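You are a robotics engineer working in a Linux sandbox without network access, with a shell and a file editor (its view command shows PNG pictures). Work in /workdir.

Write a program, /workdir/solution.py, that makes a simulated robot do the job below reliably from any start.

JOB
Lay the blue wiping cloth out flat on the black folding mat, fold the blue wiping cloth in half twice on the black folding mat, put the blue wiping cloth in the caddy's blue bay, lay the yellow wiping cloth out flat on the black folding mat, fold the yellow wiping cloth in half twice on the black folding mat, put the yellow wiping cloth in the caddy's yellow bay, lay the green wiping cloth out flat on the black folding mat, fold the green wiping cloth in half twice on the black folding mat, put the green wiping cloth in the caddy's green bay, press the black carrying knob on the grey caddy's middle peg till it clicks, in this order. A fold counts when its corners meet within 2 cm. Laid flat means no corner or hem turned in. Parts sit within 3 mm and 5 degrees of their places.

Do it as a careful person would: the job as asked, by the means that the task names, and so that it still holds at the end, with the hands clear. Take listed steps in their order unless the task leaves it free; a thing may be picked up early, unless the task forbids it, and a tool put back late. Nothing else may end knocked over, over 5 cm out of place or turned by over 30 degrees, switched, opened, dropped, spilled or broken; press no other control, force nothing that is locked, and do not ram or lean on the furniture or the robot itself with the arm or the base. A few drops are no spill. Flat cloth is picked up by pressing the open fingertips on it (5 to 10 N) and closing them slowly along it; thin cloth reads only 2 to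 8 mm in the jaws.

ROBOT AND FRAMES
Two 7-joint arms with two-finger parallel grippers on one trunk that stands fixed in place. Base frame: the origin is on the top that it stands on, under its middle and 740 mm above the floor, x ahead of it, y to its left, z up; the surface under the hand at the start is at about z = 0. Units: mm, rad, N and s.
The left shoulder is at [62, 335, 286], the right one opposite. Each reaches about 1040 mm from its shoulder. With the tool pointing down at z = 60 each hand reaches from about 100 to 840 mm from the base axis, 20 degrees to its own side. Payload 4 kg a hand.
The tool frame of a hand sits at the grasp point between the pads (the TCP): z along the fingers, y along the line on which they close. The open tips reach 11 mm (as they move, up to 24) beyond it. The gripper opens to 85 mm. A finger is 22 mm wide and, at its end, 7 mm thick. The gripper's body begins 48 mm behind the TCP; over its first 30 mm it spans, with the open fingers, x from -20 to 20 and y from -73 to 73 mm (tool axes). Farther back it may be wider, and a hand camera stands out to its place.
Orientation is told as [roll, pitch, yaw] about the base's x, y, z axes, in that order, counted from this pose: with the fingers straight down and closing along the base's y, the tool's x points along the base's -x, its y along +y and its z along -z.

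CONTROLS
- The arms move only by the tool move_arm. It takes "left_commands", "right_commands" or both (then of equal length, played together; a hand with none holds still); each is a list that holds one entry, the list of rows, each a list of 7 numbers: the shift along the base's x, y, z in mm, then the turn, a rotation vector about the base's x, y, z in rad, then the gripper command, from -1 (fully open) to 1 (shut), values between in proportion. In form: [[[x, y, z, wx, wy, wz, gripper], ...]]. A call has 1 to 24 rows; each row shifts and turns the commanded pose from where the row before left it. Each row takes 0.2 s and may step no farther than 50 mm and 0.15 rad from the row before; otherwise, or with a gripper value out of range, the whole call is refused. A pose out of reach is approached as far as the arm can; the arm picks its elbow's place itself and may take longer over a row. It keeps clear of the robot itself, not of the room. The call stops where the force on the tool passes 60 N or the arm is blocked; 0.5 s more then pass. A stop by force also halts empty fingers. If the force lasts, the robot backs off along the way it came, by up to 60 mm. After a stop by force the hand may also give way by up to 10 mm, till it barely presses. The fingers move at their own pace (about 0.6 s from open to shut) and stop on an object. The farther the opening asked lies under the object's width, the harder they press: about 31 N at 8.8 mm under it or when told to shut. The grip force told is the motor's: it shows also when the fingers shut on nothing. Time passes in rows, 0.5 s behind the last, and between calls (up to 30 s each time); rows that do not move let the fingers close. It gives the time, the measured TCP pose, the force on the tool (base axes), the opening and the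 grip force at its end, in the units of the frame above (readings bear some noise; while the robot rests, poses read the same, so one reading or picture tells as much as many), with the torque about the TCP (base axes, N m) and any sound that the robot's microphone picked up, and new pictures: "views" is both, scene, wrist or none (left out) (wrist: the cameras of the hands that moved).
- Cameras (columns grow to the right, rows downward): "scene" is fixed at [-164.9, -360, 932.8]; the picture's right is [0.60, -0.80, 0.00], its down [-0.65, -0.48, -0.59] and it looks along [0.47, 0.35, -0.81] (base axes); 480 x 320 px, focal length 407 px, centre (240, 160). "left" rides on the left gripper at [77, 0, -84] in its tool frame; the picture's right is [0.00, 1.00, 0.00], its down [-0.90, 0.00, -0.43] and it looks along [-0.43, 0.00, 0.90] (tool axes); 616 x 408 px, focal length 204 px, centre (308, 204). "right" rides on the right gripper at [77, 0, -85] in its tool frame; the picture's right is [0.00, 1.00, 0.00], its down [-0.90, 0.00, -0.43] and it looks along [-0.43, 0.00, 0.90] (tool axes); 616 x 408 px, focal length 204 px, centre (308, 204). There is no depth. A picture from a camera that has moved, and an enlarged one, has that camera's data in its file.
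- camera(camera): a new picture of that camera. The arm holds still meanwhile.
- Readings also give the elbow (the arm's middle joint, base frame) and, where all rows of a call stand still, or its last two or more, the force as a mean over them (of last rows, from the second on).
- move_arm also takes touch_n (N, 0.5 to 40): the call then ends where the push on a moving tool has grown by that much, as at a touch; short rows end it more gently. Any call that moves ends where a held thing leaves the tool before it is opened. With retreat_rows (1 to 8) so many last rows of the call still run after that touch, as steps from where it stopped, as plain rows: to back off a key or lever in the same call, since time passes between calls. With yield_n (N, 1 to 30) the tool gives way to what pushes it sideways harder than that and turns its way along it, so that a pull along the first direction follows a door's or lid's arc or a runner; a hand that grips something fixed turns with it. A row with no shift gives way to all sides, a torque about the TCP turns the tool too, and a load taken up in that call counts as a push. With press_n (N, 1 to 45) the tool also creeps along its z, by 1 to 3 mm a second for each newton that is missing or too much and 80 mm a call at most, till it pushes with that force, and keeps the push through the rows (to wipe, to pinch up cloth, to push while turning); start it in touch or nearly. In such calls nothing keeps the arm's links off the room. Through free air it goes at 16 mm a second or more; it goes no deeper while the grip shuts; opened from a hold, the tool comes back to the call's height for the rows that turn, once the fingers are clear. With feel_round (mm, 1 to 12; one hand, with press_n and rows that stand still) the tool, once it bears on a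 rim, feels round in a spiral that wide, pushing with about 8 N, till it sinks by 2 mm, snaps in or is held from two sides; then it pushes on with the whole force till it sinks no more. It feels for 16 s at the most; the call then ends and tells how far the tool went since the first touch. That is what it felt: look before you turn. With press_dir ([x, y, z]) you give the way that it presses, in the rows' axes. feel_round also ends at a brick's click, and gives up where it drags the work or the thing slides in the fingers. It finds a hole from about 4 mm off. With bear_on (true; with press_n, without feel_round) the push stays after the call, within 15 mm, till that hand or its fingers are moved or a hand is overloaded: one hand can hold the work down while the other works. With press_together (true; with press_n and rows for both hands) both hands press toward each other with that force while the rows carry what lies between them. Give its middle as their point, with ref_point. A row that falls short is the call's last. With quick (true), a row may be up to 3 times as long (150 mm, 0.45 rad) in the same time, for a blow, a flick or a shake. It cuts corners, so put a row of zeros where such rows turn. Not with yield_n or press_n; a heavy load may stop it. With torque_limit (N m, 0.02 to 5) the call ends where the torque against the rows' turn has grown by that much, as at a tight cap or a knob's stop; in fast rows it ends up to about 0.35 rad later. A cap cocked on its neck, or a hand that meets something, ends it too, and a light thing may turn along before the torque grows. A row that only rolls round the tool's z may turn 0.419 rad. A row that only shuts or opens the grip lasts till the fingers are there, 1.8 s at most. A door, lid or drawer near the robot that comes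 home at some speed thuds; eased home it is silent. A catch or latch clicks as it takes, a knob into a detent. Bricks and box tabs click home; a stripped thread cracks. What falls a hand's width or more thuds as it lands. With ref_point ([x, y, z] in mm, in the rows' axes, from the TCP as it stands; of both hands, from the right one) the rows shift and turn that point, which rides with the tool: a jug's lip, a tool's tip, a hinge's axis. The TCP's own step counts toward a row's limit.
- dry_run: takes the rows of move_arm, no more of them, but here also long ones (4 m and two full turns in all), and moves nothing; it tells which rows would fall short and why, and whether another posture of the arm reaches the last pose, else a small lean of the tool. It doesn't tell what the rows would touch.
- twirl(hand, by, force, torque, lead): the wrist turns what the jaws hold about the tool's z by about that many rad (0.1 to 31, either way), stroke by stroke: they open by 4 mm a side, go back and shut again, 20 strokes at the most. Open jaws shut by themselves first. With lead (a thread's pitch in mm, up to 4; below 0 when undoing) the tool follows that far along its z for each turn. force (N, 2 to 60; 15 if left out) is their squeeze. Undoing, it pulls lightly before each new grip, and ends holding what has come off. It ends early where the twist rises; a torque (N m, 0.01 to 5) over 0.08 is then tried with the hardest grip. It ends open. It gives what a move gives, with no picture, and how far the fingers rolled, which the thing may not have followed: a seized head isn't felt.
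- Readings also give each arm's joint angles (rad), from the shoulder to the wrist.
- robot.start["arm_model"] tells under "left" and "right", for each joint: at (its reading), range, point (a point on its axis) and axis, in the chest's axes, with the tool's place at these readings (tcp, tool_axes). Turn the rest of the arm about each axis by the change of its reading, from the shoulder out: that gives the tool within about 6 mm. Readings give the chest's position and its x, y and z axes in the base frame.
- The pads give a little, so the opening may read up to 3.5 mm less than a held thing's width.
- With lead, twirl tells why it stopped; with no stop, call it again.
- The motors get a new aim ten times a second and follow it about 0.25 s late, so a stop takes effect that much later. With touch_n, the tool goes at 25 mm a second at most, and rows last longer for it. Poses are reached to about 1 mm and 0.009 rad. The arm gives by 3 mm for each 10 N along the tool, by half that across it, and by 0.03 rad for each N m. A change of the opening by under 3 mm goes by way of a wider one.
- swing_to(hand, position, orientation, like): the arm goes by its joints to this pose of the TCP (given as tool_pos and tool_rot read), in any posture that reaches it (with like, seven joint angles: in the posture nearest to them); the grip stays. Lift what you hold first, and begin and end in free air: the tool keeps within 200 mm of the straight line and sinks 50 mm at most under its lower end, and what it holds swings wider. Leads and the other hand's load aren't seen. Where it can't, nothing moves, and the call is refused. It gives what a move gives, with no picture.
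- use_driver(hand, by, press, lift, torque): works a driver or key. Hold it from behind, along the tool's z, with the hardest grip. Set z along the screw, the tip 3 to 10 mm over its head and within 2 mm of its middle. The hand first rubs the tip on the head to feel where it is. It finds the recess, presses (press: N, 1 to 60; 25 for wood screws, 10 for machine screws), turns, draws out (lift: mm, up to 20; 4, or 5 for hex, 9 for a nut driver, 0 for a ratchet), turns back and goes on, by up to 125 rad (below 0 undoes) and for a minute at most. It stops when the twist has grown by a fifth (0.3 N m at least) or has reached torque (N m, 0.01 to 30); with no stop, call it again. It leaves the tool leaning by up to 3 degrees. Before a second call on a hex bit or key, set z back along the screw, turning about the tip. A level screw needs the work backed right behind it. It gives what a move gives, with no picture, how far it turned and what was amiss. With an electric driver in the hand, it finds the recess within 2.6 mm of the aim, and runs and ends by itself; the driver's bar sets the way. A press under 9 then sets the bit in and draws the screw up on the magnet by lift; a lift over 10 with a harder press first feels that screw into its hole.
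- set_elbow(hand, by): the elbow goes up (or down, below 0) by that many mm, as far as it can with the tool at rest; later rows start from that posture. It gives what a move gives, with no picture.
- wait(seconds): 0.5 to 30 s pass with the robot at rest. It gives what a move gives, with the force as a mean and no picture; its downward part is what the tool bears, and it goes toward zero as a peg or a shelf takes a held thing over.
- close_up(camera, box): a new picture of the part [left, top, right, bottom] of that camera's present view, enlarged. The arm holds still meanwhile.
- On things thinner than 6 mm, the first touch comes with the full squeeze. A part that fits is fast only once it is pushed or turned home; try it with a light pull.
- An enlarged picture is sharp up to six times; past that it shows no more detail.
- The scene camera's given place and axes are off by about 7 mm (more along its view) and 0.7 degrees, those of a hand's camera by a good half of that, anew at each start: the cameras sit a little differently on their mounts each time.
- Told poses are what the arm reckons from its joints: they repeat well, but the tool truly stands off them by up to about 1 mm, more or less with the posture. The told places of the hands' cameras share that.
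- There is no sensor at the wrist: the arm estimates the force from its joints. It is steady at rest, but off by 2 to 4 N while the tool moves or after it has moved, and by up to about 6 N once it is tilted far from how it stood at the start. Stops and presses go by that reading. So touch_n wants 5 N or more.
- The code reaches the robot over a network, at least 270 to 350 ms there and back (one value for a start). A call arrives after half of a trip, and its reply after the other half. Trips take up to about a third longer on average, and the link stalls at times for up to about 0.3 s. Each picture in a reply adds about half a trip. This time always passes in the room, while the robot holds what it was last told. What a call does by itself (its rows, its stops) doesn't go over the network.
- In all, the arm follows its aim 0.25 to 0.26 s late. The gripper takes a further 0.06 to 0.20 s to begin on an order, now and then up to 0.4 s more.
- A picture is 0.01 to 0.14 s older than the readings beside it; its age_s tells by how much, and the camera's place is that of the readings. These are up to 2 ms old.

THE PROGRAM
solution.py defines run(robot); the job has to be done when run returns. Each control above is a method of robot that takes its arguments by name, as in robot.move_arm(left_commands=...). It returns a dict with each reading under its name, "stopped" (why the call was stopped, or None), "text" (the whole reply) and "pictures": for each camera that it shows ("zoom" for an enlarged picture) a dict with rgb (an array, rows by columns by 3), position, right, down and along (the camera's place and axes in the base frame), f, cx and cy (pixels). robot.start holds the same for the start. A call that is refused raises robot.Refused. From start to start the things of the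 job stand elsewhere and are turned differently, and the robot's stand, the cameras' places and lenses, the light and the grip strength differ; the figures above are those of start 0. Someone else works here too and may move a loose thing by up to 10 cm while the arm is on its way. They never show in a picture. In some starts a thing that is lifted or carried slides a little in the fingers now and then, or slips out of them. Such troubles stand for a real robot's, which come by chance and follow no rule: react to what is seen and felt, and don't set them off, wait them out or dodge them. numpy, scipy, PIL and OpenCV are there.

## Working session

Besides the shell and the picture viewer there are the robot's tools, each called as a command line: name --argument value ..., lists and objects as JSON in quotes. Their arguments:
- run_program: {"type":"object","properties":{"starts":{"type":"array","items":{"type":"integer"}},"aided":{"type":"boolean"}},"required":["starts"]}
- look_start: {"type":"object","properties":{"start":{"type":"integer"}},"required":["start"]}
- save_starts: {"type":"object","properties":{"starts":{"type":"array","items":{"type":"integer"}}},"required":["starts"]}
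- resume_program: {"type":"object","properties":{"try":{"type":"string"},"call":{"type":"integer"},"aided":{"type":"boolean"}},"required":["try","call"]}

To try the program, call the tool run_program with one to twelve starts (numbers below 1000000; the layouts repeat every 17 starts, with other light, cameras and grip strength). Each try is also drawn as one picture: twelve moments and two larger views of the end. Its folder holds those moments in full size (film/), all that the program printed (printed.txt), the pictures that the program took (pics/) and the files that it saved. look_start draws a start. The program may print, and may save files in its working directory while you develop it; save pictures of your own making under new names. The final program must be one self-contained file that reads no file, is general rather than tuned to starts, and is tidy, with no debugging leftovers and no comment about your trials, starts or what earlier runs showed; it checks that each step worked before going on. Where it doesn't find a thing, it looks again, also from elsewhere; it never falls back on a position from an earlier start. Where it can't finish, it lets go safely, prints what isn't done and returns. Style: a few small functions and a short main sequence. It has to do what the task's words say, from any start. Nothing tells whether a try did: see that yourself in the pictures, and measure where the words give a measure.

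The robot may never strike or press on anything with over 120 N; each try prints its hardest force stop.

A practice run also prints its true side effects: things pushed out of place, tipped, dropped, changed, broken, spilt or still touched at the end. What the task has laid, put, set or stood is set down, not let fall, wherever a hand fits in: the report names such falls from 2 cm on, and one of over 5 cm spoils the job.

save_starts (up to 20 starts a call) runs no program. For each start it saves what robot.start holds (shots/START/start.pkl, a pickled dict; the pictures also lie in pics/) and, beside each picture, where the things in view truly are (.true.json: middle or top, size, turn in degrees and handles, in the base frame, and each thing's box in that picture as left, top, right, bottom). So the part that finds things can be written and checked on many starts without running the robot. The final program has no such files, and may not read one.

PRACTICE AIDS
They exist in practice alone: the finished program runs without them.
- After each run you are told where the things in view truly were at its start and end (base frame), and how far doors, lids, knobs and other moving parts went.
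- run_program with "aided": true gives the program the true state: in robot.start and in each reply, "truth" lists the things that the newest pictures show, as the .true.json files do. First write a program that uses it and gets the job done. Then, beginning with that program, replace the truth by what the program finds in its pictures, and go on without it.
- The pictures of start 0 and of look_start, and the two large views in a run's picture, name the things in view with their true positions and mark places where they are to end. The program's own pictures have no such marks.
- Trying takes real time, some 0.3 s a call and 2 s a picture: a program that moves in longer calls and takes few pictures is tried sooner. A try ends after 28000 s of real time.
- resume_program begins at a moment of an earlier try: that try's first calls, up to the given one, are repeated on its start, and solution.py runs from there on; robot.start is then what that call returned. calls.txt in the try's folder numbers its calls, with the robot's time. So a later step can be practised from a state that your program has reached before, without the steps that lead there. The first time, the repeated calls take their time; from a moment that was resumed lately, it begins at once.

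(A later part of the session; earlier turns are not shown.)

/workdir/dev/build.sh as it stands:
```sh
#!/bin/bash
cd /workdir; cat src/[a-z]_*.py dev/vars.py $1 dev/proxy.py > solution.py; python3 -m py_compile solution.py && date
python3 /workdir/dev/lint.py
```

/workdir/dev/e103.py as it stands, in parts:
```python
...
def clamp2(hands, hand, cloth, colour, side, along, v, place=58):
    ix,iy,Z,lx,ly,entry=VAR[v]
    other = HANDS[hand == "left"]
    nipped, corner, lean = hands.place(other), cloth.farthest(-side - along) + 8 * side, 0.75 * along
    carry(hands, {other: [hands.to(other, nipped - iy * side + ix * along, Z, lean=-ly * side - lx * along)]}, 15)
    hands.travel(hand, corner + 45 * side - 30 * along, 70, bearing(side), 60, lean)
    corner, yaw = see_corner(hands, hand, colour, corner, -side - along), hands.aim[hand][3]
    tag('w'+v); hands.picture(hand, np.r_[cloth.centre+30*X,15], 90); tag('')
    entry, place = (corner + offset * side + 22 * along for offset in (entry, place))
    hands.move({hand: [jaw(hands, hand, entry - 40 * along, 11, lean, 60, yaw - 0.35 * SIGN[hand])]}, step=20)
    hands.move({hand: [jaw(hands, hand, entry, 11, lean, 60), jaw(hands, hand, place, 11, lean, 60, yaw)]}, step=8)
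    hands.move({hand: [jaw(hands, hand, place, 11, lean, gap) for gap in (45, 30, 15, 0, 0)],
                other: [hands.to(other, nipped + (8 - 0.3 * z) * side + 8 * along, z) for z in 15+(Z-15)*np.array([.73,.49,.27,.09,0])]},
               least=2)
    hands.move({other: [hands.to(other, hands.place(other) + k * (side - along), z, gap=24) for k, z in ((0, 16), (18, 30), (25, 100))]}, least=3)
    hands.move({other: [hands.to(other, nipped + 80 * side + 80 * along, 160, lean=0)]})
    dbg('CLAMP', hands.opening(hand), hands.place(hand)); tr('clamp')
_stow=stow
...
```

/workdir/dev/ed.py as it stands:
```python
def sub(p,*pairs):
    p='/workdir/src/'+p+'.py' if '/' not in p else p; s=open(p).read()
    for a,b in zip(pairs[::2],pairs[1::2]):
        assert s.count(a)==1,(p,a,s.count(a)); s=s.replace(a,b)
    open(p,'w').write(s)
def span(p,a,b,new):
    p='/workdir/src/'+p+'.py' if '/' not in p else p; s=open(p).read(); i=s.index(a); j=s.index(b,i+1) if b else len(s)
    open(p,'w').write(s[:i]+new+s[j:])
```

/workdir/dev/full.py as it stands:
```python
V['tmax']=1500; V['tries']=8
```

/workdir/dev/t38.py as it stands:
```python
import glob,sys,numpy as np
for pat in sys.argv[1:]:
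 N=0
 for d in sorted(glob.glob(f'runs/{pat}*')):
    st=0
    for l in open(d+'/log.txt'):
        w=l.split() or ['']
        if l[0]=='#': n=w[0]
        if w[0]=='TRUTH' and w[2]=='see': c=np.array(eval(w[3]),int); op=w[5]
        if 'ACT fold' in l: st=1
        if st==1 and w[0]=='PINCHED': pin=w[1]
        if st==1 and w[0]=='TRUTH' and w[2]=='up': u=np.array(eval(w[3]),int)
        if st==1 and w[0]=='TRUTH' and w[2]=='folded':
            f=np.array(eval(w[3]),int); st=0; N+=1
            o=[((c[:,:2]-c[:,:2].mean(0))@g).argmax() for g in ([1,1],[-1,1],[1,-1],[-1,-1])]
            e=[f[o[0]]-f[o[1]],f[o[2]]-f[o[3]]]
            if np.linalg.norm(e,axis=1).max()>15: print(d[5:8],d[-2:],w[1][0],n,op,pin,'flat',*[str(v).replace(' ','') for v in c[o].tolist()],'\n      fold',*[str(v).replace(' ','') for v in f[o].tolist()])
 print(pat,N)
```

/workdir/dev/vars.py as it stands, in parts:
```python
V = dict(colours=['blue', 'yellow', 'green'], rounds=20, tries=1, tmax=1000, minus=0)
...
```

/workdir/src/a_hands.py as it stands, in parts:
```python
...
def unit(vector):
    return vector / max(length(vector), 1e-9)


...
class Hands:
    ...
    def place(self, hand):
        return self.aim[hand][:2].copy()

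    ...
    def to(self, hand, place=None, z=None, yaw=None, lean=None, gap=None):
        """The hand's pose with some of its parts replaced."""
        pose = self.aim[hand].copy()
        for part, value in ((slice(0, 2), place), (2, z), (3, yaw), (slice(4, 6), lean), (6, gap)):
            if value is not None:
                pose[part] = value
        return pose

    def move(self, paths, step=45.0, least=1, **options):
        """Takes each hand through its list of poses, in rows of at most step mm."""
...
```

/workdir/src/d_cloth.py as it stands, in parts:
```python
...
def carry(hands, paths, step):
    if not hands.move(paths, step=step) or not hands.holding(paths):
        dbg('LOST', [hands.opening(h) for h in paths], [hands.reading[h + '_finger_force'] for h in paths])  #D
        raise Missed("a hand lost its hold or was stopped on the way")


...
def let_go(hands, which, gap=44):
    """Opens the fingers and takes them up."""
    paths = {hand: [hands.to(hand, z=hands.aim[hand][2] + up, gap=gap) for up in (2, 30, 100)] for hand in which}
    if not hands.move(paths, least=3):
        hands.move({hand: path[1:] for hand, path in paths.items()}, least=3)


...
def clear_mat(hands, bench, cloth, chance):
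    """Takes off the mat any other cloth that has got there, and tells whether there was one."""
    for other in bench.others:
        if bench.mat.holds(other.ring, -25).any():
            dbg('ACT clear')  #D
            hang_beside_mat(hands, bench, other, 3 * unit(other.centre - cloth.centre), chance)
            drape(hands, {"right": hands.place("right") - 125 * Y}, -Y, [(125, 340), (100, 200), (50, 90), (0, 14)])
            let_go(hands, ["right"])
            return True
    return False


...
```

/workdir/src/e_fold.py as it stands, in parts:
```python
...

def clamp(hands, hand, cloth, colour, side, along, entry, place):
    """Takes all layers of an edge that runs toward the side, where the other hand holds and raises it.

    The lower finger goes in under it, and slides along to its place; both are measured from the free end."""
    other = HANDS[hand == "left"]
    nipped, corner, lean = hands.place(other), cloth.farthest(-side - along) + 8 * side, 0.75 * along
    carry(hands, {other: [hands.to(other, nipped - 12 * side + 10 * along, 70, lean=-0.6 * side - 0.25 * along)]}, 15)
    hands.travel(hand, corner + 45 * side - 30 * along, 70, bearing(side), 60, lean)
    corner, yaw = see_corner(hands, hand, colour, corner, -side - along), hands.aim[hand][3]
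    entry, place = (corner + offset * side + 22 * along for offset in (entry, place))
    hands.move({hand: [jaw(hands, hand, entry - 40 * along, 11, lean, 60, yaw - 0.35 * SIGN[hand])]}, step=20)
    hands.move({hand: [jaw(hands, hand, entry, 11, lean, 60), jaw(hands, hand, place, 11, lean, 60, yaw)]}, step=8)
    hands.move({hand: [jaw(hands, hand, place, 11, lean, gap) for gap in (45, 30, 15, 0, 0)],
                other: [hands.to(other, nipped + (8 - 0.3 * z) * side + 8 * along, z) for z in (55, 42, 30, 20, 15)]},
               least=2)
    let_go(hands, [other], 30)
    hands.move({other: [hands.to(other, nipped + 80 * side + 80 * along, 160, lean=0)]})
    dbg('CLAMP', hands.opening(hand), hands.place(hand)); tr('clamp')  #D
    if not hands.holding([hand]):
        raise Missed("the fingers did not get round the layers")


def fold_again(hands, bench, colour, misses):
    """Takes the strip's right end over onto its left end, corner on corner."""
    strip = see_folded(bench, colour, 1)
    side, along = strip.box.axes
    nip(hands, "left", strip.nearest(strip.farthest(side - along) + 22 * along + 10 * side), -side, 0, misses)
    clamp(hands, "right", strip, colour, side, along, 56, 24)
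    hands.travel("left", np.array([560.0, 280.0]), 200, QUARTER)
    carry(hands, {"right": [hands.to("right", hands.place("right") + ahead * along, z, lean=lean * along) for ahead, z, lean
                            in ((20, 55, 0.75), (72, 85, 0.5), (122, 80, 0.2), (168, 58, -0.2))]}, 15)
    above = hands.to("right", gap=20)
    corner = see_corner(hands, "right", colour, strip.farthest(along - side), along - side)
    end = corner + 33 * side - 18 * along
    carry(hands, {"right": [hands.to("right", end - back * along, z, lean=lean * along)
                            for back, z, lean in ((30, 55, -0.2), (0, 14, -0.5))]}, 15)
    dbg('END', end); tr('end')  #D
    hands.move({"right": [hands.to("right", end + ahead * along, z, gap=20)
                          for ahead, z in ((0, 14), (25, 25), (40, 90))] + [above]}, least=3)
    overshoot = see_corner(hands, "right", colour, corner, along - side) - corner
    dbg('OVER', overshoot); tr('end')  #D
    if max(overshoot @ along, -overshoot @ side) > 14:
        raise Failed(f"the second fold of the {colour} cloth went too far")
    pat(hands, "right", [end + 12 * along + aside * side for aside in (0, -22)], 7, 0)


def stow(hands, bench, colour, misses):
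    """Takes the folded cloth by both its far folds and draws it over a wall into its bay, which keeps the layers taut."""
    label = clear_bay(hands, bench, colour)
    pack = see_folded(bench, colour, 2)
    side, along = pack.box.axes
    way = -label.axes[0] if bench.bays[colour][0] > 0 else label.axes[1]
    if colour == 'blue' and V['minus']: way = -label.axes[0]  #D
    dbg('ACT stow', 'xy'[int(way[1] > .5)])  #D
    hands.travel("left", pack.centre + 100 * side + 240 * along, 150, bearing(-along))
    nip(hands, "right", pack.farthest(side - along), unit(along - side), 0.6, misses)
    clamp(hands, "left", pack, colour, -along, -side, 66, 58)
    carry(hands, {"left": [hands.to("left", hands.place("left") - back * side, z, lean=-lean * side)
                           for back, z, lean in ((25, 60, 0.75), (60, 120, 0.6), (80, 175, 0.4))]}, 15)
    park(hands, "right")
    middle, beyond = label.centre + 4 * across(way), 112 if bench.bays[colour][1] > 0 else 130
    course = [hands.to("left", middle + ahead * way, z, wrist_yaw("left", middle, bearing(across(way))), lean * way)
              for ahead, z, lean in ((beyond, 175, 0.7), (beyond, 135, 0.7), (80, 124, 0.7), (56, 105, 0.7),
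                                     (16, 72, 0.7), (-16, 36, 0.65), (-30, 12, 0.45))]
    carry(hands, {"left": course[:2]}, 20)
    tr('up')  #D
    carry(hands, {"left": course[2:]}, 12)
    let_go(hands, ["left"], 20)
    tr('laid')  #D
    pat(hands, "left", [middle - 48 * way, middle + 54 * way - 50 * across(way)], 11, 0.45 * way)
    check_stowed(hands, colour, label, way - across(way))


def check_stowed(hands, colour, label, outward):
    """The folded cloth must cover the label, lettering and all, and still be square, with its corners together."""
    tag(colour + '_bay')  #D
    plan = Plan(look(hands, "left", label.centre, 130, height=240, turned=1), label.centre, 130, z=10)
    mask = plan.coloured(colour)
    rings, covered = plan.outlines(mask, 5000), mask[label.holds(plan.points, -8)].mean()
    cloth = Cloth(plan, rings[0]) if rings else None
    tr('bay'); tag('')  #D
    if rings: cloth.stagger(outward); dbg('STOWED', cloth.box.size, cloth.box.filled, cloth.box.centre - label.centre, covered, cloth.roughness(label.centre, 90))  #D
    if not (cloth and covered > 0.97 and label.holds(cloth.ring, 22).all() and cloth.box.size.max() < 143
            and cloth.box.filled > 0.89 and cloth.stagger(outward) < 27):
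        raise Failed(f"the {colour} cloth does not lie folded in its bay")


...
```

```bash
cd /workdir; python3 dev/t38.py 103; grep -h -A1 "FOLDED" runs/103_start54/log.txt | head -2 | cut -c1-200; cat > dev/t42.py <<'E'
import glob,sys,numpy as np
# corners by layer (bottom to top) on the mat and in the bay; bay in pack axes from the label's middle
for pat in sys.argv[1:]:
 for d in sorted(glob.glob(f'runs/{pat}*')):
    mx=310 if int(d.split('start')[1])%17 in(2,14) else 360
    for l in open(d+'/log.txt'):
        w=l.split() or ['']
        if w[0]=='TRUTH' and w[2]=='see': flat=np.array(eval(w[3]),float)
        if 'TRUTH' in l and ' folded ' in l: c0=np.array(eval(w[3]),float)
        if w[0]=='TRUTH' and w[2]=='laid': L=np.array(eval(w[3]),float)
        if w[0]=='TRUTH' and w[2]=='bay':
            o=[((flat[:,:2]-flat[:,:2].mean(0))@g).argmax() for g in ([1,1],[-1,1],[-1,-1],[1,-1])]
            c=np.array(eval(w[3]),float); mid={'b':(mx-82,165,0),'y':(mx-82,330,0),'g':(mx+83,165,0)}[w[1][0]]
            c=(c-mid)[o]; L=(L-mid)[o]
            if w[1][0]!='g': c=np.c_[-c[:,1],c[:,0],c[:,2]]
            s=np.linalg.norm(c[:,None]-c,axis=2).max()
            if s>13: print(d[-2:],w[1][0],int(s),'flatz',np.int32(flat[o,2]),'mat',*[f'{a:.0f},{b:.0f},{z:.0f}' for a,b,z in (c0-np.r_[c0[:,:2].mean(0),0])[o]],' bay',*[f'{a:.0f},{b:.0f},{z:.0f}' for a,b,z in c],'laidz',np.int32(L[:,2]))
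E
python3 dev/t42.py 102
```

```text
103 54 b #131 0.97 [2,2] flat [482,35,5] [242,38,3] [473,-208,7] [235,-201,3] 
      fold [365,56,3] [296,43,3] [312,-182,3] [289,-199,3]
103 13
   FOLDED [149,269] 0.86 -0.06 [363,-79] 57.70
   TRUTH blue folded [[289,-199,3],[296,43,3],[365,56,3],[312,-182,3]] open 0.58 top 21 spread 266 c [367,-78,5] t 366
51 y 16 flatz [11  5  3  3] mat -1,1,3 -3,-3,4 2,6,12 2,-3,12  bay -73,42,5 -71,40,7 -58,45,12 -60,38,12 laidz [ 5  7 12 13]
51 g 45 flatz [3 3 3 4] mat 3,1,3 -1,2,4 -0,3,6 -1,-6,6  bay -50,48,5 -48,76,5 -47,78,8 -66,37,5 laidz [5 5 8 5]
52 g 20 flatz [3 3 3 3] mat -4,2,6 -3,1,7 3,6,6 4,-8,9  bay -68,63,8 -67,65,9 -48,69,6 -55,56,9 laidz [8 9 6 9]
53 b 15 flatz [14  3 10  5] mat 4,4,3 0,4,3 -1,-0,7 -3,-8,16  bay -51,43,5 -48,51,5 -55,46,6 -58,44,15 laidz [ 5 13 20 30]
53 y 15 flatz [ 3  3  3 10] mat 4,-1,3 -4,1,3 -2,2,9 2,-3,15  bay -47,60,5 -49,64,5 -44,63,12 -48,56,18 laidz [ 5  5 12 18]
53 y 21 flatz [ 3 13 14 12] mat 0,-1,4 -2,5,9 -4,0,7 4,-5,20  bay -72,38,10 -72,44,14 -58,44,7 -53,39,21 laidz [10 14  7 21]
54 b 20 flatz [3 4 3 3] mat -1,2,4 -3,1,4 3,3,13 2,-5,11  bay -65,50,6 -63,52,6 -47,53,15 -50,46,14 laidz [ 6  6 15 14]
54 g 20 flatz [ 3 12  3  8] mat -1,1,3 -3,-2,14 1,3,15 4,-3,22  bay -40,66,5 -41,65,15 -39,70,16 -39,60,25 laidz [ 5 15 16 25]
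55 b 24 flatz [ 3  3 10  3] mat 1,-2,3 -1,2,4 1,1,5 -1,-2,5  bay -72,57,5 -72,58,6 -48,59,6 -49,57,8 laidz [5 6 6 9]
55 y 13 flatz [3 4 3 3] mat 1,-2,3 2,2,3 -2,2,7 -2,-2,7  bay -55,54,5 -51,63,5 -53,60,10 -58,53,10 laidz [ 5  5 10 11]
57 b 16 flatz [3 3 3 3] mat 3,2,3 -8,-8,3 1,-2,10 3,7,9  bay -55,59,5 -61,50,5 -49,53,9 -54,64,10 laidz [ 5  5  9 10]
58 g 18 flatz [3 7 7 9] mat -1,-0,3 -1,-0,6 0,2,7 2,-0,14  bay -69,52,5 -69,51,10 -51,55,8 -56,50,15 laidz [ 5 10  8 15]
59 y 14 flatz [3 3 3 6] mat 1,4,3 -3,0,3 0,2,10 2,-6,11  bay -58,49,5 -58,48,6 -49,49,11 -50,42,15 laidz [ 5  5 10 15]
60 b 14 flatz [ 6  3  5 11] mat -0,2,3 -0,4,4 1,-2,6 -0,-4,14  bay -65,51,5 -63,57,5 -57,48,8 -59,47,14 laidz [ 5  5  8 14]
60 g 15 flatz [5 3 3 3] mat 1,-1,3 -4,3,3 -0,2,5 4,-5,6  bay -63,55,6 -63,59,7 -51,55,10 -53,48,10 laidz [ 5  7 10 10]
61 b 26 flatz [ 3  5 11  3] mat 5,0,6 1,3,7 -3,-2,5 -3,-1,7  bay -34,36,5 -46,60,7 -53,52,5 -53,54,5 laidz [5 7 5 7]
65 y 22 flatz [ 6  3  5 16] mat -1,1,3 -2,-0,3 1,6,10 3,-6,18  bay -71,46,5 -70,45,6 -55,49,12 -58,38,21 laidz [ 5  6 12 21]
```

```bash
cd /workdir; python3 - <<'E'
exec(open('dev/ed.py').read())
sub('e_fold','def clamp(hands, hand, cloth, colour, side, along, entry, place):','def clamp(hands, hand, cloth, colour, side, along, entry, place, height, slant):',
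'''    carry(hands, {other: [hands.to(other, nipped - 12 * side + 10 * along, 70, lean=-0.6 * side - 0.25 * along)]}, 15)
''','''    carry(hands, {other: [hands.to(other, nipped + height * (along / 7 - side / 6), height, lean=slant)]}, 15)
''',
'''                other: [hands.to(other, nipped + (8 - 0.3 * z) * side + 8 * along, z) for z in (55, 42, 30, 20, 15)]},
               least=2)
    let_go(hands, [other], 30)
''','''                other: [hands.to(other, nipped + (8 - 0.3 * z) * side + 8 * along, z)
                        for z in 15 + (height - 15) * np.array([0.73, 0.49, 0.27, 0.09, 0])]}, least=2)
    hands.move({other: [hands.to(other, hands.place(other) - back * unit(slant), z, gap=24)
                        for back, z in ((0, 16), (25, 30), (35, 100))]}, least=3)
''',
'clamp(hands, "right", strip, colour, side, along, 56, 24)','clamp(hands, "right", strip, colour, side, along, entry=56, place=24, height=70, slant=-0.6 * side - 0.25 * along)',
'clamp(hands, "left", pack, colour, -along, -side, 66, 58)','clamp(hands, "left", pack, colour, -along, -side, entry=69, place=58, height=62, slant=0.8 * along - 0.45 * side)',
"    if colour == 'blue' and V['minus']: way = -label.axes[0]  #D\n",'',
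'end = corner + 33 * side - 18 * along','end = corner + 32 * side - 16 * along',
'max(overshoot @ along, -overshoot @ side) > 14','max(overshoot @ along - 2, -overshoot @ side) > 14')
sub('d_cloth','other.ring, -25','other.ring, -40')
E
cat > dev/t43.py <<'E'
import glob,sys,numpy as np
R=[]
for pat in sys.argv[1:]:
 for d in sorted(glob.glob(f'runs/{pat}*')):
    for l in open(d+'/log.txt'):
        w=l.split() or ['']
        if w[0]=='TRUTH' and w[2]=='bay':
            c=np.array(eval(w[3]),float); s=np.linalg.norm(c[:,None]-c,axis=2).max(); s2=w[9]; col=w[1][0]; st='-'
        if w[0]=='STAGGER': st=w[1]
        if w[0]=='STOWED': R.append((float(w[2]),f'{w[2][1:]} {s:.0f}/{s2} {max(eval(w[1]))} {st}'))
print(' | '.join(r[1] for r in sorted(R)))
E
python3 dev/t43.py 091 092 102
```

```text
.75 92/92 159 - | .80 85/85 154 - | .88 20/17 149 - | .88 21/10 137 [26,7] | .89 22/19 137 [27,15] | .90 22/22 138 - | .90 45/45 135 [5,5] | .90 59/59 135 - | .91 19/11 133 - | .91 20/18 135 [12,15] | .91 24/24 143 [4,21] | .91 41/40 142 - | .91 44/37 146 - | .91 58/58 144 - | .92 10/8 140 - | .92 14/10 133 [14,4] | .92 15/13 135 - | .92 15/14 132 [9,21] | .92 15/8 133 [14,26] | .92 21/20 134 [12,10] | .92 23/14 149 - | .92 27/26 132 [5,27] | .92 30/28 141 - | .93 15/10 133 [17,3] | .93 16/10 135 - | .93 16/15 126 [5,4] | .94 12/12 132 [5,3] | .94 17/15 140 [20,11] | .94 19/18 135 [11,9] | .94 19/19 131 - | .94 20/17 131 - | .94 21/20 137 - | .94 30/28 134 - | .94 32/32 129 - | .94 8/8 130 [15,17] | .94 9/7 129 - | .95 10/8 137 [13,6] | .95 12/10 130 [8,4] | .95 12/11 128 - | .95 13/12 130 [8,16] | .95 13/9 129 - | .95 15/14 136 - | .95 19/14 130 - | .95 22/16 136 [20,9] | .95 33/32 127 - | .95 47/47 139 - | .95 6/4 125 - | .95 6/5 128 [3,4] | .95 8/8 129 [11,9] | .95 8/8 131 [8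,4] | .95 9/8 128 [4,14] | .96 11/10 133 [7,7] | .96 11/9 129 [8,8] | .96 16/12 132 [9,5] | .96 17/12 131 - | .96 6/5 131 - | .96 7/6 129 - | .96 9/8 127 [0,5] | .97 16/9 127 - | .97 6/6 128 - | .97 9/7 128 - | .97 9/8 127 [4,4]
```

```bash
cd /workdir; sed -i 's/cloth.box.filled > 0.89 and/cloth.box.filled > 0.913 and/' src/e_fold.py; echo "V['tmax']=1700; V['tries']=8" > dev/full.py; cp -r src src_bak_0810; dev/build.sh dev/full.py
```

```text
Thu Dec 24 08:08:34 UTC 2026
```

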